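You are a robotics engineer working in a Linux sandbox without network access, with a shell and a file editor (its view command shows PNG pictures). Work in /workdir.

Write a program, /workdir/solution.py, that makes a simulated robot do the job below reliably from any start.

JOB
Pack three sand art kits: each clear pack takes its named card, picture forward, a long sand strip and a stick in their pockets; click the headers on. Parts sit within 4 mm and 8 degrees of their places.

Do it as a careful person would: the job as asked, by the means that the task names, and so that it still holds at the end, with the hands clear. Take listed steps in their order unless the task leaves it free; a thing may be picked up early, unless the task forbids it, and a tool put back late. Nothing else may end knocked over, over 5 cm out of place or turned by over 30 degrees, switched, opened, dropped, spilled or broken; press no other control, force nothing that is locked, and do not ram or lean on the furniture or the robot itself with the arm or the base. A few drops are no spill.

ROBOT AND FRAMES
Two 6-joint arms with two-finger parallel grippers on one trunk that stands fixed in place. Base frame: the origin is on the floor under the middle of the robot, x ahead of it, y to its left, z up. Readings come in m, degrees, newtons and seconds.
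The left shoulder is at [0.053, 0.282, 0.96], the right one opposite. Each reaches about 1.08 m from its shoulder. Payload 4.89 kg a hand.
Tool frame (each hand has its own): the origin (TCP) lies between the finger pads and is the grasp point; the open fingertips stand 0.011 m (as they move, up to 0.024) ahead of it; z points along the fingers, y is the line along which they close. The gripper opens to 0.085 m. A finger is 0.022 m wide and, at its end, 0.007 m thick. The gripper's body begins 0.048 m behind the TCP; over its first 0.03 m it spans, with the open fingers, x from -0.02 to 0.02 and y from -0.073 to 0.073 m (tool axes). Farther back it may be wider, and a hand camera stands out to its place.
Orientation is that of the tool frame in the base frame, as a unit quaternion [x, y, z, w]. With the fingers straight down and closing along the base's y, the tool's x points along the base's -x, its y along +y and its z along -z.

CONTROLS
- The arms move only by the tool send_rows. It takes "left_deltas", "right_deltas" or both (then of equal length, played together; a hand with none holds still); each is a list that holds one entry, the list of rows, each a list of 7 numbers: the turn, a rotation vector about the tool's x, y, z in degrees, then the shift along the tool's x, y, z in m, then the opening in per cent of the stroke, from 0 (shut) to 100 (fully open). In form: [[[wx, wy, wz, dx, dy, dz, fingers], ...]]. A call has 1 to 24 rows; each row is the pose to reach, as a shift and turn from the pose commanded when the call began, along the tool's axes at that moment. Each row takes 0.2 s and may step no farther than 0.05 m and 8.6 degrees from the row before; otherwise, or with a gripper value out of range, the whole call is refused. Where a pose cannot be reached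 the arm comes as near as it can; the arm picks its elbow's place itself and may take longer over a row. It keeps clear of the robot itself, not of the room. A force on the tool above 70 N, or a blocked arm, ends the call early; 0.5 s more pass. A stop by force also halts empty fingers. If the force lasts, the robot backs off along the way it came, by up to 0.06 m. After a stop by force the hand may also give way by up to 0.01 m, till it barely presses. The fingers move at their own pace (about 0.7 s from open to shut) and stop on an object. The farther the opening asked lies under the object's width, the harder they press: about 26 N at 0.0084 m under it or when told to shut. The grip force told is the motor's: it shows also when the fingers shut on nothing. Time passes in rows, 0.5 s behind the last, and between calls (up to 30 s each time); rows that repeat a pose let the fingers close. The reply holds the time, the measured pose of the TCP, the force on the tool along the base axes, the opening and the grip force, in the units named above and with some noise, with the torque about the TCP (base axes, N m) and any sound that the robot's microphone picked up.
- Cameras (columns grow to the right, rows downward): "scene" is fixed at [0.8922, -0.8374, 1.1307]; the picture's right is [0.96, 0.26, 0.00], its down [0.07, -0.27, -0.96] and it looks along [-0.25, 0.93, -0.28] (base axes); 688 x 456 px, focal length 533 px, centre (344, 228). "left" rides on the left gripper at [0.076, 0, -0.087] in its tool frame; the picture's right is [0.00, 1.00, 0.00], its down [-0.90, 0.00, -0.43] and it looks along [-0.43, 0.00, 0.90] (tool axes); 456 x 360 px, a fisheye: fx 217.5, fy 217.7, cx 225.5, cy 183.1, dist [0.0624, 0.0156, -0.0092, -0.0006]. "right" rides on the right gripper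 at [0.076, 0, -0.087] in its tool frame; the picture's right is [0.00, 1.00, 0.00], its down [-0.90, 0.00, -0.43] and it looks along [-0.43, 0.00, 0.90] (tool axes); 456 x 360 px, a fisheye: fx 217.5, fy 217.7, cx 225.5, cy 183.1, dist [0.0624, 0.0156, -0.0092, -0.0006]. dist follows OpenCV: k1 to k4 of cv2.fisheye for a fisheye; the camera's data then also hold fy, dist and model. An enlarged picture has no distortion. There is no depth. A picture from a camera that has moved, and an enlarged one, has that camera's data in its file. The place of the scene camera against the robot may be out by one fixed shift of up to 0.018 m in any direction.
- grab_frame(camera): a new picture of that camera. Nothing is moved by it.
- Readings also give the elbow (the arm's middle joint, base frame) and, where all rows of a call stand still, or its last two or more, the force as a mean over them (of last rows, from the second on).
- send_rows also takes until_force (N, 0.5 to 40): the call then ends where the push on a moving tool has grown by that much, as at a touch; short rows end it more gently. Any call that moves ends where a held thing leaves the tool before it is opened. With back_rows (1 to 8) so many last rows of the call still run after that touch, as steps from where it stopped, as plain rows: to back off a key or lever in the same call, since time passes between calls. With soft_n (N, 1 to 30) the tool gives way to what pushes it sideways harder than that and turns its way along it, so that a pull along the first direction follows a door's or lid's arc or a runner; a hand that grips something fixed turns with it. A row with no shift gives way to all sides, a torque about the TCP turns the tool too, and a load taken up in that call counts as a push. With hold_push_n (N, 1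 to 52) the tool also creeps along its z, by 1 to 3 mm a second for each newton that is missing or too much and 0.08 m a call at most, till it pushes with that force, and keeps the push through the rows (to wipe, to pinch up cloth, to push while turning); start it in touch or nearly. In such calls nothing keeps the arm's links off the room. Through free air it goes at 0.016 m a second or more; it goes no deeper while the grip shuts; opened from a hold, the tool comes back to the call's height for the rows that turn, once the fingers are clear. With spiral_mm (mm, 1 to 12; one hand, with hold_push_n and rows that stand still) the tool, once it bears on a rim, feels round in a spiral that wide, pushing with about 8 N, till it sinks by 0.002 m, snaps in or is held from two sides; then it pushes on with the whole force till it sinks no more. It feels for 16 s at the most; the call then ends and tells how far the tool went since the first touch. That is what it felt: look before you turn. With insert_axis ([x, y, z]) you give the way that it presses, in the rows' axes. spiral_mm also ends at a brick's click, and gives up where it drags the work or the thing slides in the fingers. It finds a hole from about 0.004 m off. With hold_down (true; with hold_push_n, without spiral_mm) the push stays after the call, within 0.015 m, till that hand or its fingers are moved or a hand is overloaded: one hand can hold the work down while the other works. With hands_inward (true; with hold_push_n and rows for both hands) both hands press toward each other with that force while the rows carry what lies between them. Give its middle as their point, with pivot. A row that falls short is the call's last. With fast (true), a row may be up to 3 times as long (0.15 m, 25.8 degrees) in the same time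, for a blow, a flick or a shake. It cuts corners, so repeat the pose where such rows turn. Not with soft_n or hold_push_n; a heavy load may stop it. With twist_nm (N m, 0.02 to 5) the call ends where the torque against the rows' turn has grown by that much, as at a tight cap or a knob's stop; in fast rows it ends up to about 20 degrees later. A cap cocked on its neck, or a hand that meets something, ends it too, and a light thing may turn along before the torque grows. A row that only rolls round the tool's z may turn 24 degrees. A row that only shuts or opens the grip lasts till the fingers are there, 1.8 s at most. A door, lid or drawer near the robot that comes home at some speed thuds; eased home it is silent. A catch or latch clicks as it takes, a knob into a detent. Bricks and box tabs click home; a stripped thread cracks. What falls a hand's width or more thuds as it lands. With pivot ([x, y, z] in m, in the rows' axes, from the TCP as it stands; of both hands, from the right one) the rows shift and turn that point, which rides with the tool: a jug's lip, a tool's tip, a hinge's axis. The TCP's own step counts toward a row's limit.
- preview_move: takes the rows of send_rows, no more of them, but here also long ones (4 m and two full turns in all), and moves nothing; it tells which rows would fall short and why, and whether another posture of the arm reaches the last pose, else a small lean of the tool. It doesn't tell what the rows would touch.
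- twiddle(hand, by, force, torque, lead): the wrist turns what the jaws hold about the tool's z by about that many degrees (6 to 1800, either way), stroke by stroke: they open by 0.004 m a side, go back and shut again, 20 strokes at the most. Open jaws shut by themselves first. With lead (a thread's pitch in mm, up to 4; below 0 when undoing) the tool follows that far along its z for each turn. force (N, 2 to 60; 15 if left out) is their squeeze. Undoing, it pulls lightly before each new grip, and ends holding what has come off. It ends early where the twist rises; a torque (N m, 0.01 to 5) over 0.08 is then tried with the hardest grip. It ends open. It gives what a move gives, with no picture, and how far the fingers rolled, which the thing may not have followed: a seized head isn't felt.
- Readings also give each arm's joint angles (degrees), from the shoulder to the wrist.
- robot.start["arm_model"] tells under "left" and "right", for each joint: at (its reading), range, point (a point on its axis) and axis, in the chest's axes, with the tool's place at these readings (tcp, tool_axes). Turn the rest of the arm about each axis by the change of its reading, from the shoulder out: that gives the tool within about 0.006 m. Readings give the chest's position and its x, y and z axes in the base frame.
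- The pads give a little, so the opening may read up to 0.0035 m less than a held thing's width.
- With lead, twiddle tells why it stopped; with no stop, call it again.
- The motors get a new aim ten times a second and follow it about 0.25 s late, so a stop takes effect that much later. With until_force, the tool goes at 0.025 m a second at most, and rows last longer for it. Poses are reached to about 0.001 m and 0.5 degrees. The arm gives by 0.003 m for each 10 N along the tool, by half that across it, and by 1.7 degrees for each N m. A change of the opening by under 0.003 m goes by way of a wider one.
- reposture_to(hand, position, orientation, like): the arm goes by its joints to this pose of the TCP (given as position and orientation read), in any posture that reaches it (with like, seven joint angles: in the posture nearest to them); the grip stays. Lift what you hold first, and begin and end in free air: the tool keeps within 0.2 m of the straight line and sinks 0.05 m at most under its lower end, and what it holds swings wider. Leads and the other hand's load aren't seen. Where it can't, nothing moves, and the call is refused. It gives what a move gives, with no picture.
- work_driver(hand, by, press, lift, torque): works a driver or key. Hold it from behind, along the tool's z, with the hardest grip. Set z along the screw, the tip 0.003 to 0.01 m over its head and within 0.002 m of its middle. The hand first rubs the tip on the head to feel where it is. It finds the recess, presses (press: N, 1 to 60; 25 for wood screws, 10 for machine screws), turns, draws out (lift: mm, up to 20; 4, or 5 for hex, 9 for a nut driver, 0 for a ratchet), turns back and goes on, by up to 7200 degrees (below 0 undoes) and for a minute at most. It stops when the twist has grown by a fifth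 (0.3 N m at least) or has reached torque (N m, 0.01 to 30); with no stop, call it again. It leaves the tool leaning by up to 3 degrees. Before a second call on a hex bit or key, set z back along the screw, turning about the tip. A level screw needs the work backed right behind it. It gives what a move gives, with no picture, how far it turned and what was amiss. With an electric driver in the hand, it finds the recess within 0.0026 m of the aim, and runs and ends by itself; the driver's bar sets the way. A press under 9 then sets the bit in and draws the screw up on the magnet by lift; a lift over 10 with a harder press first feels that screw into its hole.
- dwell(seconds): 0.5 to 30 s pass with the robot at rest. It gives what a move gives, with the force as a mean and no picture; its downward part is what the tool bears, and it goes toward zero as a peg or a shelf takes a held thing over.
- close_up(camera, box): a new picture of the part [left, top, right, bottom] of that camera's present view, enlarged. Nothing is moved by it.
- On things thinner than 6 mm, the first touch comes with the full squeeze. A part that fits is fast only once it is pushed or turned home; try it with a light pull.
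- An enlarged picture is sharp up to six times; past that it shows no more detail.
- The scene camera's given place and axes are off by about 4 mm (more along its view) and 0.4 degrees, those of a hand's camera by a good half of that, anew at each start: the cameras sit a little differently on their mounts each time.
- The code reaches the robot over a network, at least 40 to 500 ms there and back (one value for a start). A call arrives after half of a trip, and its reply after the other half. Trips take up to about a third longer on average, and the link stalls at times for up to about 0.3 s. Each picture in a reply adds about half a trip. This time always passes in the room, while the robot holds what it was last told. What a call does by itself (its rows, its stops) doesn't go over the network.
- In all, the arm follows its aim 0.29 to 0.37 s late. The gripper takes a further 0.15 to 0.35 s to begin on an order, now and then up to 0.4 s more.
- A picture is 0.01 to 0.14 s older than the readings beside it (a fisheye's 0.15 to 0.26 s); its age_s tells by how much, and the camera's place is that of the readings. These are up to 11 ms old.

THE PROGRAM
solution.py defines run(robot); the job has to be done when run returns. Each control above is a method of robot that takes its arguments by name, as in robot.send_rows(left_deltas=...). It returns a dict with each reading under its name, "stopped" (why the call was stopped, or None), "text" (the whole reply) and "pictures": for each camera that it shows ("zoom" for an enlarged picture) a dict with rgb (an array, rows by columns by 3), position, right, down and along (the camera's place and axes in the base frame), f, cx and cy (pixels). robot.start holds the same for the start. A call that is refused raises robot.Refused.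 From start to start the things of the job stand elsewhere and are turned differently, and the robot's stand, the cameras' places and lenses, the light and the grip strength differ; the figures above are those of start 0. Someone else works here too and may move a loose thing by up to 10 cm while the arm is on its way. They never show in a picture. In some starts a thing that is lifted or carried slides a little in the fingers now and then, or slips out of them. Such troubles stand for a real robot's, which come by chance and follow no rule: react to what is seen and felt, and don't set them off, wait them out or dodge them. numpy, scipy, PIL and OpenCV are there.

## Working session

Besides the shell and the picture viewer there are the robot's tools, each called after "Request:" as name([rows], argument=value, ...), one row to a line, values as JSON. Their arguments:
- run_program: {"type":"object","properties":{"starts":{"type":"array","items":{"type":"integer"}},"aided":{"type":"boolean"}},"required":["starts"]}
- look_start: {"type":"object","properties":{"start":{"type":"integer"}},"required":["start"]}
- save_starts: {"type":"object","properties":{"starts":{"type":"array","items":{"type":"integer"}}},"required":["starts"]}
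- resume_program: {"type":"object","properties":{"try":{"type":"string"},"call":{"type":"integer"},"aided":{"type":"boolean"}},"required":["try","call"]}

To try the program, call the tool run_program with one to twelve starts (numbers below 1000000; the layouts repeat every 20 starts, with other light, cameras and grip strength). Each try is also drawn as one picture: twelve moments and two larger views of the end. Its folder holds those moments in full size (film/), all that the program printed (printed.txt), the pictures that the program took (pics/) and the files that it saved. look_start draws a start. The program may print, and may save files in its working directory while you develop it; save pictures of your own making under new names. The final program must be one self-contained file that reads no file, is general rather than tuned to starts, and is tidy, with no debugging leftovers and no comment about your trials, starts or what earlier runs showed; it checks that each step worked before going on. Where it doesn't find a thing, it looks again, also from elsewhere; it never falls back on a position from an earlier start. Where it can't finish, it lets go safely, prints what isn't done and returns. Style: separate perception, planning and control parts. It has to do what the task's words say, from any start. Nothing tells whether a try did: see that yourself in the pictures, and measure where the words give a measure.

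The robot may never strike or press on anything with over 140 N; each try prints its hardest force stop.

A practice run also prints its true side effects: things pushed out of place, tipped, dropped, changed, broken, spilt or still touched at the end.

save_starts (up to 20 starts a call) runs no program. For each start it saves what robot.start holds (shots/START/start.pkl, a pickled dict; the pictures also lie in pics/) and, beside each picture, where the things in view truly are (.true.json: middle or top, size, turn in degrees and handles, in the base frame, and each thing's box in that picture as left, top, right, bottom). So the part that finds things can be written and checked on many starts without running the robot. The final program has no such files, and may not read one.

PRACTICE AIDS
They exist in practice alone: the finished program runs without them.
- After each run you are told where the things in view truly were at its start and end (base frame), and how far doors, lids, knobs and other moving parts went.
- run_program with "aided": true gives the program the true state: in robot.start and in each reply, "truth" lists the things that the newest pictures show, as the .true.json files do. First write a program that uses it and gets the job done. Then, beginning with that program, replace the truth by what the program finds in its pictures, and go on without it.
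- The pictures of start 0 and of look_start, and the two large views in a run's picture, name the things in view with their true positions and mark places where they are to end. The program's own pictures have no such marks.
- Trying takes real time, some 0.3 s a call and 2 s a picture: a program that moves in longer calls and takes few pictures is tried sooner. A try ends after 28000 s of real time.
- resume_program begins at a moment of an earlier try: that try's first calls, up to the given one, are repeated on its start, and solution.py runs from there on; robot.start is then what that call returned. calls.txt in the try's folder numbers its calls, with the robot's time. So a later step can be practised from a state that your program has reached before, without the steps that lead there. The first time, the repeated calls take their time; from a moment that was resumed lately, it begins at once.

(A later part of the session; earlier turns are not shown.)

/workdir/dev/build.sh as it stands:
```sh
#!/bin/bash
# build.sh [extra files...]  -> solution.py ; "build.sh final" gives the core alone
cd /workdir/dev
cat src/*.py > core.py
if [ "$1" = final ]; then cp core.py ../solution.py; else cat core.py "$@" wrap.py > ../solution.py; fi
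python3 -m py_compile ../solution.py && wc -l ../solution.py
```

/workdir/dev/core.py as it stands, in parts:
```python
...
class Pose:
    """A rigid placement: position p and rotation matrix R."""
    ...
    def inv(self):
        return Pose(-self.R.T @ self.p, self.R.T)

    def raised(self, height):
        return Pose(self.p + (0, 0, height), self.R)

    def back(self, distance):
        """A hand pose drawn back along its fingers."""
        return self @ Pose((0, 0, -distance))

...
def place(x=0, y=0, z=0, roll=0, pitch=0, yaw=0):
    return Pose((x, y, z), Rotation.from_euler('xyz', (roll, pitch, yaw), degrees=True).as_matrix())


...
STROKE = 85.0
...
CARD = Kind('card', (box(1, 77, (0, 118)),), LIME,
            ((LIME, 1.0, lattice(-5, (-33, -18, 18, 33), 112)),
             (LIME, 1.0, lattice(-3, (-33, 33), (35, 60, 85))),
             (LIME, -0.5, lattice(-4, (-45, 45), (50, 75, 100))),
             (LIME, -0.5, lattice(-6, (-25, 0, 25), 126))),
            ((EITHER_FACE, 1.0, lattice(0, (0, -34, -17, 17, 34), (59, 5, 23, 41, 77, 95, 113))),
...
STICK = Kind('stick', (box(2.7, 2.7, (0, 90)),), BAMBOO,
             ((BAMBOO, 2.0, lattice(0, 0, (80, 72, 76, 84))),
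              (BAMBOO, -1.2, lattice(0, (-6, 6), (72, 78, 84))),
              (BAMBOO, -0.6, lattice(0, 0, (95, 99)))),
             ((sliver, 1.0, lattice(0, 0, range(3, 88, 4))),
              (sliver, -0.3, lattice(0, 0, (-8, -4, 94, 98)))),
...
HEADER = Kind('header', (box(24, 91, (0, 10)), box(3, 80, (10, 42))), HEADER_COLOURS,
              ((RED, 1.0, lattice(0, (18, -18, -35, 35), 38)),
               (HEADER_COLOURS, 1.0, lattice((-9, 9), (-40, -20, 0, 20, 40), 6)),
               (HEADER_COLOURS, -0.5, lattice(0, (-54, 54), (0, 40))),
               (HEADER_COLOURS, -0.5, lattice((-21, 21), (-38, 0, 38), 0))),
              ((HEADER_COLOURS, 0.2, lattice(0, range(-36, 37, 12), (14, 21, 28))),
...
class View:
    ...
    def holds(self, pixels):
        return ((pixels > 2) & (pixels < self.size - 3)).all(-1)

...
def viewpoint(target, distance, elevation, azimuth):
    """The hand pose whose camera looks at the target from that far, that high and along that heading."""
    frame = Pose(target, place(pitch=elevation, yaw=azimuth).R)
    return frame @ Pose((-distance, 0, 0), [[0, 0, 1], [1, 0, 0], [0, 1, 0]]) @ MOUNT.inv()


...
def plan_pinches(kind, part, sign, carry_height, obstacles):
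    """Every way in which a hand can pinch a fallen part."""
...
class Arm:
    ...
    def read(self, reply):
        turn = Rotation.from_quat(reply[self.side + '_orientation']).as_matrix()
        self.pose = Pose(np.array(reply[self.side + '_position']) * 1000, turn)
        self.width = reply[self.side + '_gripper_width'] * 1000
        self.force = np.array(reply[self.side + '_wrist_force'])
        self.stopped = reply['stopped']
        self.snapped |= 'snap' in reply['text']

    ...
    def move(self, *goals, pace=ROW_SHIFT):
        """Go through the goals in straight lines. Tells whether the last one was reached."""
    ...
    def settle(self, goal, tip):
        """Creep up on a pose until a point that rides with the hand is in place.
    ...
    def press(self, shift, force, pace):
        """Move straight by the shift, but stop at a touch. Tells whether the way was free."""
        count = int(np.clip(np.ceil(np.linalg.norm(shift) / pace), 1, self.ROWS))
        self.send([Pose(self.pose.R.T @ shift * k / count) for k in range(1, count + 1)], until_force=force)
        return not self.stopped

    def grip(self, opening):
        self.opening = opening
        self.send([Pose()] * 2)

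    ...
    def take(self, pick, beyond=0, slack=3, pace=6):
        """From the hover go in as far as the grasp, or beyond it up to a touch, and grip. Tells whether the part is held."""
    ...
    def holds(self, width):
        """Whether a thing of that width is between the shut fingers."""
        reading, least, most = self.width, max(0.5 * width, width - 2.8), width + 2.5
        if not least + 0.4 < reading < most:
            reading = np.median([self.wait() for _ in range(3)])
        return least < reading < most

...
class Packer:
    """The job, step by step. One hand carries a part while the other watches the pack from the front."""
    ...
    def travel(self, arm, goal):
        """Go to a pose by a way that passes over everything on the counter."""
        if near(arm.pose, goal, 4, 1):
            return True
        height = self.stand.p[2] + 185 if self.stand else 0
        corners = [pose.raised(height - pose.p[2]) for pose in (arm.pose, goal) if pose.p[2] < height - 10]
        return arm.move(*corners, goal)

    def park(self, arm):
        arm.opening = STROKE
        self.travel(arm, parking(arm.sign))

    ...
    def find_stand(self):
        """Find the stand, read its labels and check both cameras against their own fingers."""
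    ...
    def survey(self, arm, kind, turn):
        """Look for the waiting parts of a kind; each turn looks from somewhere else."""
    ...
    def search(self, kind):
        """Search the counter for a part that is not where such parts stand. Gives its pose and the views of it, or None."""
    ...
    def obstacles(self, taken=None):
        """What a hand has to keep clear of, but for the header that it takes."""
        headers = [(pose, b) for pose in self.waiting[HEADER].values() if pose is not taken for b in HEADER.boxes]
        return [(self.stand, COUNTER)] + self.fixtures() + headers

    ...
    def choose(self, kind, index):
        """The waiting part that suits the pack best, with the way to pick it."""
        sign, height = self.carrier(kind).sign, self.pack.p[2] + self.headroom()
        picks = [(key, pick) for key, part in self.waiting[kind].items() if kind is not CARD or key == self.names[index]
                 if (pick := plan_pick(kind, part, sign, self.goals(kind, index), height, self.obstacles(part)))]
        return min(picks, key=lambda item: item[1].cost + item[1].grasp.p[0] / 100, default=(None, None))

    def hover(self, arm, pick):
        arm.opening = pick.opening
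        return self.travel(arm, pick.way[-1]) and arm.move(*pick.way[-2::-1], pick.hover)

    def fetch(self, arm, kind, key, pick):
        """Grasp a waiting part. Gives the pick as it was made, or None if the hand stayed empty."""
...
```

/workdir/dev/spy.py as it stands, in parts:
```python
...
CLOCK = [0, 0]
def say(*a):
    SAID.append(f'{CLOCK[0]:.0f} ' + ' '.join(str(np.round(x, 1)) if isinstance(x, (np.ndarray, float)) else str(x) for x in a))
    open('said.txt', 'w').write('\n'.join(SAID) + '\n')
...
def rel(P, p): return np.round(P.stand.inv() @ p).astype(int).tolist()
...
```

```bash
cd /workdir/dev; ./rep3.sh 035 > a.txt; grep -c drop a.txt; grep -vE "^  drop [a-z0-9]+( -> [^S]*)?( STANDING)?( S\[[-0-9,]*\] P[lr][0-9]+( id[0-9])? HO)? ok RECOVERED $" a.txt | cut -c1-250
```

```text
93
441 
  drop card0 -> [36,286,41] y-90 t33 STANDING nh miss S[36,286,43] ok RECOVERED 
  drop strip0 -> [-26,-210,9] y-90 t69 S[-27,-210,9] Pr6 miss S[-24,-210,10] Pr14 miss S[-24,-210,10] Pr23 wipe S[-27,-213,10] Pr7 HO ok RECOVERED 
  drop strip2 -> [119,-250,-24] y-41 t90 S[119,-250,-25] PN noslide LOST 
  drop stick0 -> [-57,-2,-26] y4 t90 short S[-56,-1,-22] PN wipe S[-86,-1,-24] Pl9 HO ok RECOVERED 
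  drop stick1 -> [-102,-48,-26] y102 t90 S[-99,-47,-25] Pl6 HO ok RECOVERED short nh stick2 -> [114,-274,-8] y77 t102 SNone SNone LOST 
  drop header0 -> [-43,59,-6] y-90 t0 STANDING S[-43,59,-5] PN wipe S[-43,85,-5] PN wipe S[-41,66,-6] PN wipe S[-42,114,-5] PN wipe S[-47,117,-5] S[-47,117,-5] PN wipe LOST -> [-49,137,-6] y-92 t0 
  drop header2 -> [-288,-504,-766] y-44 t0 
443 
  drop card1 -> [-27,130,29] y-91 t19 SNone S[-27,130,30] Pl28 id1 HO ok RECOVERED 
  drop card2 -> [20,356,-10] y-109 t90 S[20,356,-9] Pl27 short nh S[21,358,-9] Pl25 nh miss S[21,359,-9] Pl33 wipe S[31,382,-20] Pl9 nh miss S[31,382,-20] Pl17 nh miss S[31,381,-20] Pl21 wipe LOST -> [31,381,-21] y-107 t90 
  drop strip0 -> [-88,232,-784] y-131 t90 
  drop stick1 -> [-67,17,-26] y130 t90 S[-69,16,-26] Pl7 short nh S[-63,17,-27] Pr7 wipe S[-81,32,-26] Pl7 HO ok RECOVERED 
445 
  drop card1 -> [-12,215,-21] y-90 t90 S[-13,214,-21] Pl12 id1 short nh S[92,73,-27] PN wipe S[101,82,-27] PN wipe S[101,67,-27] PN wipe S[113,78,-27] PN wipe S[133,92,-27] PN wipe LOST -> [106,93,-26] y-180 t90 
  drop strip0 -> [-70,-71,-24] y-8 t90 S[-69,-71,-24] Pr45 short HO ok RECOVERED 
  drop stick0 -> [-29,165,-22] y-43 t86 S[-28,165,-23] Pl7 short nh S[63,-84,-27] Pr21 nh miss short S[53,-86,-27] Pr29 short HO ok RECOVERED 
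  drop stick1 -> [-67,-91,-26] y154 t90 S[-66,-92,-26] Pr8 wipe S[-95,-82,-26] Pr8 HO ok RECOVERED 
  drop header0 -> [-51,-13,-6] y90 t0 STANDING S[-50,-14,-6] PN wipe S[-46,13,-6] PN wipe S[-45,-40,-6] PN wipe S[-42,-52,-6] PN wipe S[-41,-127,-5] ok RECOVERED 
  drop header2 -> [-9,-211,18] y89 t0 S[-9,-211,18] ok RECOVERED 
446 
  drop card0 -> [-25,47,9] y180 t90 SNone S[-25,47,8] PN noslide S[-25,46,8] PN noslide S[-26,47,8] PN noslide S[-26,46,8] PN noslide S[-26,46,8] PN noslide LOST 
  drop card1 -> [142,220,-21] y-98 t89 S[141,220,-22] Pl1 short nh S[149,226,-23] Pl2 id1 HO ok RECOVERED 
  drop card2 -> [7,0,44] y-90 t0 -> [-24,127,31] y-98 t16 SNone S[-25,126,31] Pl29 id2 HO ok RECOVERED 
  drop strip2 -> [234,-197,-20] y-155 t92 S[235,-197,-21] Pl55 short HO ok RECOVERED 
  drop stick2 -> [-81,-101,-25] y-44 t90 S[-80,-101,-27] Pr7 nh S[-83,-103,-26] Pl7 wipe S[-90,-91,-26] Pl7 short nh S[-99,-97,-26] Pl7 HO ok RECOVERED 
  drop header0 -> [-7,-215,19] y-142 t0 S[-6,-214,19] ok RECOVERED 
  drop header1 -> [-7,-232,19] y53 t0 S[-6,-232,20] ok RECOVERED 
448 
  drop card0 -> [94,405,-22] y-17 t91 S[94,405,-22] Pl3 short nh S[98,159,-23] Pl22 short nh S[95,158,-23] Pl30 short nh S[94,158,-24] Pl38 wipe S[110,164,-23] Pl18 short nh S[110,163,-24] Pl18 short nh LOST -> [105,162,-24] y112 t90 
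  drop card1 -> [-5,285,-6] y178 t89 S[-5,284,-6] Pl22 short nh S[-36,200,-21] Pl13 id1 HO ok RECOVERED short 
  drop card2 -> [23,401,-21] y-79 t90 S[23,402,-21] Pl0 short nh S[24,404,-21] Pl4 short nh S[23,404,-21] Pl4 wipe S[33,396,-21] Pl0 short nh S[33,395,-21] Pl4 nh miss short S[34,393,-21] Pl8 wipe LOST -> [60,408,-21] y-77 t90 
  drop stick1 -> [44,-292,-26] y94 t90 S[45,-291,-26] PN wipe S[61,-309,-24] PN wipe S[65,-324,-25] Pr6 short HO ok RECOVERED 
  drop header0 -> [-29,-152,1] y159 t84 S[-29,-151,1] Pr6 HO ok RECOVERED short nh header1 -> [-37,-360,-6] y129 t0 STANDING ok RECOVERED 
  drop header2 -> [-416,-458,-779] y64 t108 
450 
  drop card2 -> [-23,-36,32] y-93 t12 SNone S[-24,-35,30] Pr30 id2 HO ok RECOVERED 
  drop strip2 -> [-458,-128,-756] y-97 t145 
  drop stick0 -> [-14,-75,1] y175 t90 S[-15,-75,4] PN wipe S[-15,-63,1] PN wipe S[-15,-50,1] PN wipe S[-15,-38,4] PN wipe S[-13,-38,0] PN noslide LOST -> [-11,-39,1] y174 t90 
  drop stick1 -> [-56,-5,-11] y-62 t71 S[-58,-4,-15] Pl2 short nh S[-89,-5,-28] Pl7 short nh S[66,-134,-25] Pr9 HO ok RECOVERED 
  drop stick2 -> [55,-161,-25] y-70 t90 S[55,-160,-25] Pr14 short nh S[60,-69,-23] Pl8 HO ok RECOVERED 
  drop header1 S[-3,-130,126] ok RECOVERED 
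  drop header2 -> [29,-197,20] y75 t2 S[28,-197,19] ok RECOVERED 
454 
  drop card0 -> [28,305,45] y-90 t23 SNone S[29,307,46] ok RECOVERED short nh card1 -> [63,226,37] y-89 t2 STANDING ok RECOVERED 
  drop card2 -> [8,96,43] y-90 t1 -> [8,-1,43] y-90 t0 -> [-22,123,30] y-90 t14 SNone S[-22,125,31] Pl30 id2 HO ok RECOVERED 
  drop strip0 -> [-12,77,10] y-89 t90 S[-13,82,13] PN noslide LOST 
  drop strip1 -> [34,-210,9] y-90 t69 S[32,-210,8] PN short S[35,-209,9] PN S[32,-209,8] PN noslide LOST 
  drop strip2 -> [34,-210,0] y-90 t90 -> [-89,-102,-24] y-55 t90 S[-89,-101,-25] Pr1 short nh SNone SNone LOST -> [-559,-532,-784] y93 t90 
  drop stick0 -> [-87,-95,-26] y-10 t90 S[-87,-92,-26] Pr8 short nh SNone SNone LOST -> [-297,-241,-786] y160 t90 
456 
  drop card1 -> [7,97,43] y-90 t1 -> [-62,122,-13] y0 t90 S[-62,120,-13] PN wipe S[-67,146,-23] Pl20 short nh S[-67,145,-23] Pl28 short nh S[-67,145,-23] Pl20 wipe S[-67,156,-23] Pl16 nh S[-70,155,-22] Pl28 short nh LOST -> [-68,155,-23] y-2 t87 
  drop strip2 -> [33,-393,-24] y-175 t90 S[33,-391,-25] PN wipe S[35,-330,-24] Pr3 HO ok RECOVERED 
  drop stick0 -> [4,-298,-26] y-118 t90 S[6,-298,-26] PN wipe S[-9,-330,-26] Pr6 HO ok RECOVERED 
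  drop stick1 -> [-32,-220,-2] y-139 t90 SNone SNone LOST 
```

```bash
cd /workdir/runs; python3 - <<'E'
import re,glob
for d in sorted(glob.glob('035*')+glob.glob('031*')):
    L=[re.sub(r' +',' ',l) for l in open(d+'/said.txt') if not re.search(r'stops so far: \d, the hardest at [\d.]+ N$',l.strip())]
    for i,l in enumerate(L):
        if 'SEARCH' in l: kind=l.split()[2]
        if 'PINCH PLAN' in l and 'None' not in l:
            plan=l; res=''; take=None
            for m in L[i+1:]:
                if 'survey' in m or 'SEARCH' in m or 'choose' in m: break
                if ' take ' in m and take is None: take=m
                if 'HAND OVER True' in m: res='ok'; break
                if take and 'True' in take and 'NOT HELD' in m: res='lost after %ds z+%d'%(int(m.split()[0])-int(take.split()[0]),float(re.search(r'\[(.*?)\]',m).group(1).split()[2])-float(re.search(r'\[(.*?)\]',plan).group(1).split()[2])); break
            if take and 'True' in take and kind in('stick','card') :
                g=[float(x) for x in re.search(r'\[(.*?)\]',plan).group(1).split()]; o=re.findall(r'\[(.*?)\]',take)
                print(d[:3],d[-3:],kind,'p%d'%g[4],'dz',o[0].split()[2],'w',take.split(']')[1].split()[0],'F',o[1].split()[2],res)
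E
```

```text
031 420 card p8 dz 5.2 w 76.8 F 2.4 ok
031 420 card p65 dz 7.6 w 76.8 F 0.8 ok
031 420 card p67 dz 8.2 w 76.9 F 0.6 ok
031 420 stick p-20 dz 0. w 2.6 F 14.8 lost after 14s z+247
031 420 stick p20 dz -0.8 w 2.7 F 12.1 ok
031 420 stick p20 dz 3. w 2.6 F 12.4 ok
031 420 stick p20 dz 0.1 w 2.6 F 11.5 ok
031 421 card p0 dz -3.8 w 78.4 F 6.4 lost after 7s z+26
031 421 card p0 dz 3.5 w 77.3 F 7.1 ok
031 421 stick p20 dz 3.5 w 2.8 F 10.9 ok
031 421 stick p51 dz 7.3 w 3.1 F 0.6 ok
031 423 card p66 dz 6. w 77.0 F -0.3 ok
031 423 card p-3 dz 0.1 w 76.8 F 3.7 ok
031 423 card p0 dz 6.4 w 76.6 F 0.1 ok
031 423 stick p20 dz -1.4 w 2.8 F 11.4 ok
031 423 stick p20 dz -1.6 w 2.7 F 11.2 ok
031 423 stick p20 dz -0.4 w 2.7 F 10. ok
031 424 card p6 dz 0.9 w 76.6 F 6.3 ok
031 424 card p-2 dz -4.8 w 77.1 F 5.2 ok
031 424 stick p-5 dz 6.6 w 2.8 F -0.4 ok
031 424 stick p20 dz -3.9 w 3.0 F 11.8 lost after 4s z+10
031 424 stick p20 dz -3.7 w 2.6 F 12.3 ok
031 427 card p6 dz -2.8 w 76.4 F 5.9 lost after 7s z+46
031 427 card p6 dz -1.4 w 76.7 F 5.5 ok
031 427 card p20 dz -7.4 w 76.1 F 4.6 ok
031 427 card p9 dz -5.8 w 75.0 F 7.3 lost after 6s z+27
031 427 card p9 dz -6.7 w 74.4 F 6.3 lost after 5s z+26
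031 427 card p9 dz -6.2 w 74.5 F 5.9 lost after 5s z+27
031 428 card p53 dz 6.8 w 68.8 F 0. ok
031 428 card p8 dz 2.9 w 76.3 F 9.9 ok
031 428 card p64 dz 5.4 w 77.0 F 1.1 ok
031 428 stick p-5 dz 0.1 w 3.1 F 13.4 ok
031 428 stick p-6 dz 4.6 w 2.7 F 12.5 ok
031 430 card p13 dz 7.4 w 76.7 F -0.5 ok
031 430 stick p20 dz 2.9 w 2.7 F 11.9 ok
031 430 stick p20 dz -3.4 w 2.6 F 9.8 lost after 7s z+34
031 430 stick p-20 dz -2.8 w 2.6 F 11.8 ok
031 430 stick p50 dz 5.8 w 2.9 F -0.7 ok
031 432 card p-4 dz 2.6 w 76.9 F 7.7 ok
031 432 card p61 dz 7.1 w 76.8 F -0.1 ok
031 432 stick p20 dz -1.2 w 2.5 F 11.2 ok
031 435 card p-5 dz 2.3 w 76.3 F 8.3 ok
031 435 card p60 dz 6.1 w 77.0 F 0.4 ok
031 435 stick p32 dz 0.7 w 3.1 F 10.9 ok
031 436 stick p20 dz -1.3 w 2.6 F 10.4 ok
035 441 card p66 dz 6.6 w 76.8 F -0.3 ok
035 441 card p65 dz 6.3 w 76.8 F -0.3 ok
035 441 stick p20 dz -0.1 w 3.5 F 12.4 ok
035 441 stick p20 dz -2.4 w 3.6 F 11.6 ok
035 443 card p66 dz 7.8 w 76.7 F -0.1 ok
035 443 card p61 dz 8.6 w 76.9 F 0.1 ok
035 443 card p0 dz -2.8 w 72.8 F 6.6 lost after 7s z+7
035 443 stick p20 dz -3.1 w 3.0 F 10.6 ok
035 443 stick p20 dz -3.3 w 2.8 F 10. lost after 6s z+6
035 443 stick p20 dz -3.2 w 3.1 F 11.4 ok
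035 443 stick p-20 dz -2.7 w 2.8 F 10.8 ok
035 445 card p59 dz 7.1 w 76.8 F 0.1 ok
035 445 card p0 dz -2.3 w 76.9 F 5.1 lost after 27s z+257
035 445 card p66 dz 8.2 w 76.6 F -0.6 ok
035 445 stick p-20 dz -5.1 w 2.9 F 11.4 lost after 12s z+245
035 445 stick p-30 dz -5.6 w 2.8 F 12.2 ok
035 445 stick p20 dz -2.4 w 2.6 F 11.7 ok
035 445 stick p20 dz -2.4 w 2.7 F 12.2 ok
035 446 card p0 dz -1.7 w 77.0 F 4.2 lost after 11s z+250
035 446 card p4 dz -0.5 w 76.6 F 6. ok
035 446 card p64 dz 7. w 76.8 F 0.9 ok
035 446 stick p20 dz -4.1 w 2.9 F 12.7 ok
035 446 stick p20 dz -3.7 w 4.0 F 10.4 lost after 7s z+21
035 446 stick p20 dz -3.5 w 2.8 F 13.2 lost after 9s z+165
035 446 stick p20 dz -3.2 w 2.8 F 10.1 ok
035 448 card p0 dz -1.3 w 76.6 F 6.6 lost after 14s z+251
035 448 card p-10 dz -5.2 w 75.5 F 5.9 lost after 5s z+18
035 448 card p10 dz -5.1 w 75.6 F 6. lost after 5s z+21
035 448 card p-10 dz -5.4 w 74.6 F 6.6 lost after 5s z+7
035 448 card p10 dz -5.1 w 75.9 F 5.7 lost after 5s z+22
035 448 card p0 dz -3.6 w 72.4 F 7.3 lost after 11s z+246
035 448 card p0 dz 2.3 w 76.8 F 5.1 ok
035 448 card p0 dz -2.8 w 74.9 F 6.4 lost after 5s z+8
035 448 card p0 dz -3.6 w 74.3 F 4.4 lost after 5s z+9
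035 448 card p0 dz -3.2 w 74.3 F 6.4 lost after 5s z+6
035 448 stick p-20 dz -1.1 w 3.4 F 13.6 ok
035 448 stick p20 dz -1.2 w 3.1 F 12.3 ok
035 448 stick p20 dz -1.6 w 2.8 F 11.8 ok
035 450 card p64 dz 6.8 w 75.8 F 0.6 ok
035 450 card p0 dz -2.7 w 76.7 F 5. ok
035 450 card p67 dz 6.9 w 76.8 F -1.4 ok
035 450 stick p-1 dz 6.9 w 2.8 F -0.1 lost after 9s z+231
035 450 stick p20 dz -5.8 w 2.8 F 13.2 lost after 13s z+258
035 450 stick p-20 dz -2.5 w 2.8 F 11.2 ok
035 450 stick p-10 dz -0.6 w 2.6 F 13.1 lost after 12s z+247
035 450 stick p-20 dz -0.4 w 2.5 F 10.8 ok
035 454 card p66 dz 6.5 w 77.1 F 1.2 ok
035 454 stick p20 dz -3.7 w 2.6 F 10.8 lost after 9s z+243
035 454 stick p47 dz 6.5 w 3.2 F -0.2 ok
035 454 stick p0 dz 6.4 w 2.5 F -0.3 ok
035 456 card p61 dz 6.9 w 77.1 F -0.6 ok
035 456 card p3 dz -2.7 w 74.7 F 6.6 lost after 9s z+250
035 456 card p2 dz -2.5 w 74.7 F 7.9 lost after 6s z+8
035 456 card p3 dz -2.6 w 74.8 F 5.9 lost after 6s z+26
035 456 card p3 dz -2.4 w 74.7 F 8. lost after 5s z+4
035 456 stick p20 dz -2.5 w 2.9 F 11.5 ok
035 456 stick p20 dz -2.5 w 2.8 F 10.2 ok
```

```bash
cd /workdir/dev; cat > exp6.py <<'E'
import random
def lay(P, kind, arm, spot):
    P.waiting[kind] = P.survey(arm, kind, 0)
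    key, planned = P.choose(kind, 0)
    pick = P.fetch(arm, kind, key, planned)
    arm.move(pick.way[0], pace=10); arm.move(pick.way[1])
    goal = P.stand @ place(*spot, -27 + 3, pitch=25) @ pick.hold
    arm.move(goal.raised(170)); arm.move(goal.raised(20)); arm.press((0, 0, -24), 2, 2); arm.grip(40); arm.move(arm.pose.back(60)); arm.move(arm.pose.raised(80))
def where(P, kind, arm, at):
    P.travel(arm, viewpoint((*at[:2], 760), 300, 70, 0))
    T = [t for t in arm.robot.grab_frame(camera=arm.side).get('truth', []) if kind.name in t['name'] and t['tilt'] > 80 and t['centre'][2] > 0.7]
    return T and place(*np.array(T[0]['centre']) * 1000, pitch=90, yaw=T[0]['yaw'] - 90) @ Pose(-kind.middle)
def trial(P, kind, arm, part, tilt, push, opening):
    picks = [p for p in plan_pinches(kind, part, arm.sign, 900, P.obstacles()) if abs(np.degrees(np.arccos(min(1, -p.grasp.R[2, 2]))) - tilt) < 2]
    if not picks: return 'noplan'
    pick = min(picks, key=lambda p: p.cost); arm.opening = pick.opening
    arm.move(pick.hover.raised(30), pick.hover); arm.settle(pick.hover, Pose())
    arm.press(pick.grasp.back(-7).p - arm.pose.p, force=5, pace=1.5)
    rows = [[0, 0, 0, 0, 0, 0, 100 * o / STROKE] for o in [arm.opening] * 6 + [opening] * 4]
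    r = arm.robot.send_rows(**{arm.side + '_deltas': [rows]}, hold_push_n=push); arm.read(r); arm.opening = opening
    low = arm.pose; txt = f"dz{(pick.grasp.inv() @ low.p)[2]:.1f} w{arm.width:.1f} m{(low.R.T @ r[arm.side + '_moment'])[0]:.2f} "
    if not arm.holds(pick.width):
        txt += 'MISS'
    else:
        t0 = CLOCK[0]; up = low.raised(45); ok = arm.move(low.back(30), pace=6); txt += f'{arm.width:.1f} '
        for k in range(3):
            ok = ok and arm.move(up @ place(0, 0, 0, 12, 10, 15), up @ place(0, 0, 0, -12, -10, -15), up.raised(20), up)
            if ok: arm.read(arm.robot.dwell(seconds=4))
        ok = ok and arm.holds(pick.width)
        txt += 'ok' if ok else f'LOST {CLOCK[0] - t0:.0f}s'
        if ok: arm.move(low.raised(4), pace=10)
    arm.grip(pick.opening); arm.move(arm.pose.back(40))
    return txt
def run(robot):
    P = Packer(robot); P.find_stand()
    for kind, arm, spot, sets in ((CARD, P.left, (75, 130), [(0, 5, 73), (0, 12, 73), (0, 22, 72), (20, 12, 73), (0, 12, 68), (20, 22, 72)]),
                                  (STICK, P.right, (-20, -330), [(20, 12, 0), (0, 12, 0), (20, 25, 0), (0, 25, 0), (40, 12, 0), (20, 12, 1.2)])):
        P.waiting[HEADER] = {}
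        if kind is STICK: spot = (70, -110)
        lay(P, kind, arm, spot); at = P.stand @ (spot[0] + 50, spot[1], 0)
        for s in sets * 2:
            part = where(P, kind, arm, at)
            if not part: print(kind.name, 'gone'); break
            at = part @ kind.middle
            say('T', kind.name, s, trial(P, kind, arm, part, *s), rel(P, at))
        P.park(arm)
E
./build.sh spy.py exp6.py
```

```text
1951 ../solution.py
```

Request:
run_program(starts=[443,446,450], aided=true)

```text
start 443: the program ran to its end; ended at 1010 s after 364 calls; force stops 0; side effects: none; picture: runs/036_start443/film.png
truly, at the start (base frame, m): fish card middle [0.659, 0.27, 0.824], turned -90.0 degrees; car card middle [0.715, 0.192, 0.824], turned -90.0 degrees; deer card middle [0.603, 0.348, 0.824], turned -90.0 degrees; long sand strip middle [0.602, -0.245, 0.798], turned -90.0 degrees; long bamboo stick middle [0.604, -0.289, 0.809], turned -90.0 degrees; long sand strip middle [0.662, -0.245, 0.798], turned -90.0 degrees; long bamboo stick middle [0.664, -0.289, 0.809], turned -90.0 degrees; long sand strip middle [0.722, -0.245, 0.798], turned -90.0 degrees; long bamboo stick middle [0.724, -0.289, 0.809], turned -90.0 degrees; red header middle [0.796, -0.26, 0.781], turned 87.0 degrees; red header middle [0.653, -0.442, 0.781], turned 102.0 degrees; red header middle [0.781, -0.374, 0.781], turned 91.0 degrees; clear triple pack middle [0.656, -0.035, 0.829], turned -90.0 degrees; small usb plug middle [0.746, -0.073, 0.763], turned -30.0 degrees
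truly, at the end (base frame, m): fish card middle [0.777, 0.092, 0.761], turned -88.0 degrees; car card middle [0.715, 0.192, 0.824], turned -90.0 degrees; deer card middle [0.603, 0.348, 0.824], turned -90.0 degrees; long sand strip middle [0.602, -0.245, 0.798], turned -90.0 degrees; long bamboo stick middle [0.769, -0.187, 0.761], turned -98.0 degrees; long sand strip middle [0.662, -0.245, 0.798], turned -90.0 degrees; long bamboo stick middle [0.664, -0.289, 0.809], turned -90.0 degrees; long sand strip middle [0.722, -0.245, 0.798], turned -90.0 degrees; long bamboo stick middle [0.724, -0.289, 0.809], turned -90.0 degrees; red header middle [0.796, -0.26, 0.781], turned 87.0 degrees; red header middle [0.653, -0.442, 0.781], turned 102.0 degrees; red header middle [0.781, -0.374, 0.781], turned 91.0 degrees; bottle middle [0.67, 0.561, 0.778], turned -180.0 degrees; bottle middle [0.76, 0.551, 0.778], turned -90.0 degrees

start 446: the program ran to its end; ended at 949 s after 359 calls; force stops 0; side effects: none; picture: runs/036_start446/film.png
truly, at the start (base frame, m): fish card middle [0.709, 0.42, 0.824], turned -90.0 degrees; car card middle [0.765, 0.342, 0.824], turned -90.0 degrees; deer card middle [0.653, 0.498, 0.824], turned -90.0 degrees; long sand strip middle [0.652, -0.095, 0.798], turned -90.0 degrees; long bamboo stick middle [0.654, -0.139, 0.809], turned -90.0 degrees; long sand strip middle [0.712, -0.095, 0.798], turned -90.0 degrees; long bamboo stick middle [0.714, -0.139, 0.809], turned -90.0 degrees; long sand strip middle [0.772, -0.095, 0.798], turned -90.0 degrees; long bamboo stick middle [0.774, -0.139, 0.809], turned -90.0 degrees; red header middle [0.642, -0.257, 0.781], turned 102.0 degrees; red header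 middle [0.734, -0.213, 0.781], turned 17.0 degrees; red header middle [0.841, -0.259, 0.781], turned -88.0 degrees; clear triple pack middle [0.706, 0.115, 0.829], turned -90.0 degrees
truly, at the end (base frame, m): fish card middle [0.834, 0.241, 0.761], turned -91.0 degrees; car card middle [0.765, 0.342, 0.824], turned -90.0 degrees; deer card middle [0.653, 0.498, 0.824], turned -90.0 degrees; long sand strip middle [0.652, -0.095, 0.798], turned -90.0 degrees; long bamboo stick middle [0.793, -0.001, 0.761], turned -105.0 degrees; long sand strip middle [0.712, -0.095, 0.798], turned -90.0 degrees; long bamboo stick middle [0.714, -0.139, 0.809], turned -90.0 degrees; long sand strip middle [0.77, -0.095, 0.798], turned -90.0 degrees; long bamboo stick middle [0.774, -0.139, 0.809], turned -90.0 degrees; red header middle [0.642, -0.257, 0.781], turned 102.0 degrees; red header middle [0.734, -0.213, 0.781], turned 17.0 degrees; red header middle [0.841, -0.259, 0.781], turned -88.0 degrees; clear triple pack middle [0.705, 0.115, 0.829], turned -90.0 degrees

start 450: the program ran to its end; ended at 820 s after 339 calls; force stops 1, the hardest at 86 N; side effects: none; picture: runs/036_start450/film.png
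truly, at the start (base frame, m): fish card middle [0.709, 0.37, 0.824], turned -90.0 degrees; car card middle [0.765, 0.292, 0.824], turned -90.0 degrees; deer card middle [0.653, 0.448, 0.824], turned -90.0 degrees; long sand strip middle [0.652, -0.145, 0.798], turned -90.0 degrees; long bamboo stick middle [0.654, -0.189, 0.809], turned -90.0 degrees; long sand strip middle [0.712, -0.145, 0.798], turned -90.0 degrees; long bamboo stick middle [0.714, -0.189, 0.809], turned -90.0 degrees; long sand strip middle [0.772, -0.145, 0.798], turned -90.0 degrees; long bamboo stick middle [0.774, -0.189, 0.809], turned -90.0 degrees; red header middle [0.725, -0.325, 0.781], turned 55.0 degrees; red header middle [0.828, -0.218, 0.781], turned 76.0 degrees; red header middle [0.825, -0.06, 0.781], turned -4.0 degrees; clear triple pack middle [0.706, 0.065, 0.829], turned -90.0 degrees
truly, at the end (base frame, m): fish card middle [0.814, 0.194, 0.761], turned -86.0 degrees; car card middle [0.764, 0.295, 0.824], turned -90.0 degrees; deer card middle [0.653, 0.448, 0.824], turned -90.0 degrees; long sand strip middle [0.652, -0.145, 0.798], turned -90.0 degrees; long bamboo stick middle [0.654, -0.189, 0.809], turned -90.0 degrees; long sand strip middle [0.712, -0.145, 0.798], turned -90.0 degrees; long bamboo stick middle [0.83, -0.084, 0.761], turned 71.0 degrees; long sand strip middle [0.772, -0.145, 0.798], turned -90.0 degrees; long bamboo stick middle [0.774, -0.189, 0.809], turned -90.0 degrees; red header middle [0.725, -0.325, 0.781], turned 55.0 degrees; red header middle [0.828, -0.218, 0.781], turned 76.0 degrees; red header middle [0.838, -0.052, 0.781], turned -6.0 degrees; large usb plug middle [0.905, 0.254, 0.763], turned -90.0 degrees; clear triple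 pack middle [0.705, 0.065, 0.829], turned -90.0 degrees; usb lead middle [0.903, 0.083, 0.762]; small bowl middle [0.96, 0.33, 0.785], turned -90.0 degrees
```

```bash
cd /workdir; grep -h ' T ' runs/036*/said.txt | head -100; cat dev/exp6.py
```

```text
148 T card (0, 5, 73) dz-0.2 w76.8 m-0.02 76.8 ok [140, 129, -24]
215 T card (0, 12, 73) dz-0.1 w76.6 m-0.04 76.6 ok [139, 128, -24]
245 T card (0, 22, 72) dz0.0 w76.8 m-0.10 76.8 LOST 2s [140, 128, -24]
274 T card (20, 12, 73) dz-5.4 w76.5 m0.05 75.8 LOST 3s [136, 127, -26]
308 T card (0, 12, 68) dz-5.0 w69.6 m-0.01 MISS [124, 128, -26]
338 T card (20, 22, 72) dz-4.8 w76.4 m0.11 75.9 LOST 3s [125, 129, -26]
372 T card (0, 5, 73) dz-3.4 w74.5 m0.10 MISS [114, 129, -26]
394 T card (0, 12, 73) dz-2.4 w75.5 m-0.00 73.4 LOST 2s [114, 129, -26]
419 T card (0, 22, 72) dz-2.4 w75.7 m-0.31 71.9 LOST 2s [114, 127, -26]
484 T card (20, 12, 73) dz-5.7 w76.7 m0.11 76.7 ok [113, 127, -26]
513 T card (0, 12, 68) dz-4.7 w69.8 m-0.20 MISS [113, 127, -26]
537 T card (20, 22, 72) dz-5.5 w76.3 m-0.10 75.8 LOST 3s [113, 127, -26]
612 T stick (20, 12, 0) dz-2.8 w2.7 m0.04 2.7 LOST 2s [106, -124, -26]
644 T stick (0, 12, 0) dz1.1 w3.3 m0.04 0.0 LOST 2s [113, -131, -26]
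676 T stick (20, 25, 0) dz-2.4 w2.8 m0.06 2.8 LOST 3s [113, -131, -26]
710 T stick (0, 25, 0) dz1.0 w3.8 m0.02 0.1 LOST 2s [119, -133, -26]
713 T stick (40, 12, 0) noplan [119, -132, -26]
780 T stick (20, 12, 1.2) dz-2.7 w2.7 m0.07 2.7 ok [119, -132, -26]
848 T stick (20, 12, 0) dz-2.9 w2.8 m0.08 2.8 ok [118, -133, -26]
875 T stick (0, 12, 0) dz-1.1 w0.0 m0.01 MISS [118, -134, -26]
903 T stick (20, 25, 0) dz-2.8 w4.1 m0.11 0.0 LOST 3s [117, -137, -26]
929 T stick (0, 25, 0) dz1.0 w2.8 m0.00 0.0 LOST 2s [115, -144, -26]
932 T stick (40, 12, 0) noplan [112, -152, -26]
1005 T stick (20, 12, 1.2) dz-2.6 w2.7 m0.08 2.7 ok [112, -152, -26]
104 T card (0, 5, 73) dz-4.1 w74.0 m-0.05 MISS [132, 131, -26]
128 T card (0, 12, 73) dz-3.0 w74.9 m0.04 85.2 LOST 2s [132, 134, -26]
153 T card (0, 22, 72) dz-2.3 w75.4 m-0.03 72.3 LOST 2s [132, 134, -26]
181 T card (20, 12, 73) dz-5.7 w76.5 m-0.07 75.8 LOST 3s [131, 134, -26]
206 T card (0, 12, 68) dz-2.3 w71.2 m0.31 MISS [140, 133, -24]
233 T card (20, 22, 72) dz-2.8 w77.0 m-0.09 77.0 LOST 2s [140, 123, -24]
261 T card (0, 5, 73) dz-3.4 w75.3 m-0.06 75.8 LOST 2s [130, 124, -26]
287 T card (0, 12, 73) dz-3.0 w74.9 m0.00 72.3 LOST 2s [129, 124, -26]
318 T card (0, 22, 72) dz-0.5 w81.1 m-0.00 73.4 LOST 2s [129, 124, -26]
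347 T card (20, 12, 73) dz-5.7 w76.5 m-0.00 76.5 LOST 3s [128, 124, -26]
376 T card (0, 12, 68) dz-4.8 w70.8 m0.08 MISS [136, 125, -26]
403 T card (20, 22, 72) dz-5.1 w76.6 m-0.05 76.2 LOST 2s [137, 126, -26]
477 T stick (20, 12, 0) dz-9.7 w0.0 m0.48 MISS [91, -166, -26]
506 T stick (0, 12, 0) dz0.7 w2.7 m-0.05 0.1 LOST 2s [91, -166, -26]
543 T stick (20, 25, 0) dz-2.6 w3.3 m0.32 0.0 LOST 2s [90, -168, -26]
584 T stick (0, 25, 0) dz1.0 w5.9 m-0.17 MISS [93, -113, -26]
594 T stick (40, 12, 0) noplan [92, -117, -26]
663 T stick (20, 12, 1.2) dz-2.7 w3.0 m-0.08 3.0 ok [92, -117, -26]
746 T stick (20, 12, 0) dz-2.2 w2.6 m-0.02 2.6 ok [92, -119, -26]
784 T stick (0, 12, 0) dz0.8 w2.7 m0.01 0.0 LOST 2s [93, -120, -26]
819 T stick (20, 25, 0) dz-2.2 w2.9 m-0.10 2.9 LOST 2s [93, -119, -26]
859 T stick (0, 25, 0) dz0.9 w2.8 m-0.15 2.8 LOST 3s [86, -116, -26]
868 T stick (40, 12, 0) noplan [86, -116, -26]
939 T stick (20, 12, 1.2) dz-2.4 w2.7 m-0.07 2.7 ok [86, -116, -26]
105 T card (0, 5, 73) dz-3.4 w74.4 m-0.04 73.0 LOST 1s [111, 131, -25]
125 T card (0, 12, 73) dz-2.7 w75.0 m-0.02 76.3 LOST 2s [111, 130, -25]
150 T card (0, 22, 72) dz-2.5 w75.9 m-0.02 85.4 LOST 2s [111, 129, -25]
178 T card (20, 12, 73) dz-8.9 w75.6 m-0.57 73.4 LOST 2s [111, 129, -25]
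208 T card (0, 12, 68) dz-4.8 w70.6 m-0.06 MISS [111, 129, -25]
238 T card (20, 22, 72) dz-5.2 w76.4 m0.05 76.1 LOST 3s [111, 129, -25]
270 T card (0, 5, 73) dz-3.5 w74.4 m-0.07 72.7 LOST 2s [102, 129, -25]
294 T card (0, 12, 73) dz-2.5 w75.4 m-0.06 72.9 LOST 2s [101, 129, -25]
317 T card (0, 22, 72) dz-2.2 w76.4 m0.04 85.1 LOST 2s [101, 129, -25]
381 T card (20, 12, 73) dz-5.9 w76.4 m-0.14 76.4 ok [101, 129, -25]
409 T card (0, 12, 68) dz-4.8 w70.1 m-0.02 MISS [101, 128, -25]
430 T card (20, 22, 72) dz-5.5 w77.2 m-0.03 76.1 LOST 2s [101, 129, -25]
504 T stick (20, 12, 0) dz-4.6 w0.0 m-0.01 MISS [104, -152, -25]
541 T stick (0, 12, 0) dz-2.9 w0.0 m-0.18 MISS [105, -149, -25]
570 T stick (20, 25, 0) dz-3.0 w0.8 m0.08 MISS [105, -149, -25]
608 T stick (0, 25, 0) dz1.0 w4.0 m0.09 0.1 LOST 2s [107, -147, -25]
612 T stick (40, 12, 0) noplan [106, -145, -25]
642 T stick (20, 12, 1.2) dz-3.4 w0.2 m-0.03 MISS [106, -145, -25]
680 T stick (20, 12, 0) dz-4.5 w0.0 m0.02 MISS [136, -155, -25]
718 T stick (0, 12, 0) dz0.9 w3.3 m0.06 2.7 LOST 6s [137, -152, -25]
744 T stick (20, 25, 0) dz-2.1 w2.8 m0.43 2.8 LOST 2s [129, -155, -25]
778 T stick (0, 25, 0) dz0.8 w3.7 m0.11 0.2 LOST 2s [123, -153, -25]
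782 T stick (40, 12, 0) noplan [122, -154, -25]
810 T stick (20, 12, 1.2) dz-4.1 w0.0 m0.03 MISS [122, -154, -25]
import random
def lay(P, kind, arm, spot):
    P.waiting[kind] = P.survey(arm, kind, 0)
    key, planned = P.choose(kind, 0)
    pick = P.fetch(arm, kind, key, planned)
    arm.move(pick.way[0], pace=10); arm.move(pick.way[1])
    goal = P.stand @ place(*spot, -27 + 3, pitch=25) @ pick.hold
    arm.move(goal.raised(170)); arm.move(goal.raised(20)); arm.press((0, 0, -24), 2, 2); arm.grip(40); arm.move(arm.pose.back(60)); arm.move(arm.pose.raised(80))
def where(P, kind, arm, at):
    P.travel(arm, viewpoint((*at[:2], 760), 300, 70, 0))
    T = [t for t in arm.robot.grab_frame(camera=arm.side).get('truth', []) if kind.name in t['name'] and t['tilt'] > 80 and t['centre'][2] > 0.7]
    return T and place(*np.array(T[0]['centre']) * 1000, pitch=90, yaw=T[0]['yaw'] - 90) @ Pose(-kind.middle)
def trial(P, kind, arm, part, tilt, push, opening):
    picks = [p for p in plan_pinches(kind, part, arm.sign, 900, P.obstacles()) if abs(np.degrees(np.arccos(min(1, -p.grasp.R[2, 2]))) - tilt) < 2]
    if not picks: return 'noplan'
    pick = min(picks, key=lambda p: p.cost); arm.opening = pick.opening
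    arm.move(pick.hover.raised(30), pick.hover); arm.settle(pick.hover, Pose())
    arm.press(pick.grasp.back(-7).p - arm.pose.p, force=5, pace=1.5)
    rows = [[0, 0, 0, 0, 0, 0, 100 * o / STROKE] for o in [arm.opening] * 6 + [opening] * 4]
    r = arm.robot.send_rows(**{arm.side + '_deltas': [rows]}, hold_push_n=push); arm.read(r); arm.opening = opening
    low = arm.pose; txt = f"dz{(pick.grasp.inv() @ low.p)[2]:.1f} w{arm.width:.1f} m{(low.R.T @ r[arm.side + '_moment'])[0]:.2f} "
    if not arm.holds(pick.width):
        txt += 'MISS'
    else:
        t0 = CLOCK[0]; up = low.raised(45); ok = arm.move(low.back(30), pace=6); txt += f'{arm.width:.1f} '
        for k in range(3):
            ok = ok and arm.move(up @ place(0, 0, 0, 12, 10, 15), up @ place(0, 0, 0, -12, -10, -15), up.raised(20), up)
            if ok: arm.read(arm.robot.dwell(seconds=4))
        ok = ok and arm.holds(pick.width)
        txt += 'ok' if ok else f'LOST {CLOCK[0] - t0:.0f}s'
        if ok: arm.move(low.raised(4), pace=10)
    arm.grip(pick.opening); arm.move(arm.pose.back(40))
    return txt
def run(robot):
    P = Packer(robot); P.find_stand()
    for kind, arm, spot, sets in ((CARD, P.left, (75, 130), [(0, 5, 73), (0, 12, 73), (0, 22, 72), (20, 12, 73), (0, 12, 68), (20, 22, 72)]),
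                                  (STICK, P.right, (-20, -330), [(20, 12, 0), (0, 12, 0), (20, 25, 0), (0, 25, 0), (40, 12, 0), (20, 12, 1.2)])):
        P.waiting[HEADER] = {}
        if kind is STICK: spot = (70, -110)
        lay(P, kind, arm, spot); at = P.stand @ (spot[0] + 50, spot[1], 0)
        for s in sets * 2:
            part = where(P, kind, arm, at)
            if not part: print(kind.name, 'gone'); break
            at = part @ kind.middle
            say('T', kind.name, s, trial(P, kind, arm, part, *s), rel(P, at))
        P.park(arm)
```

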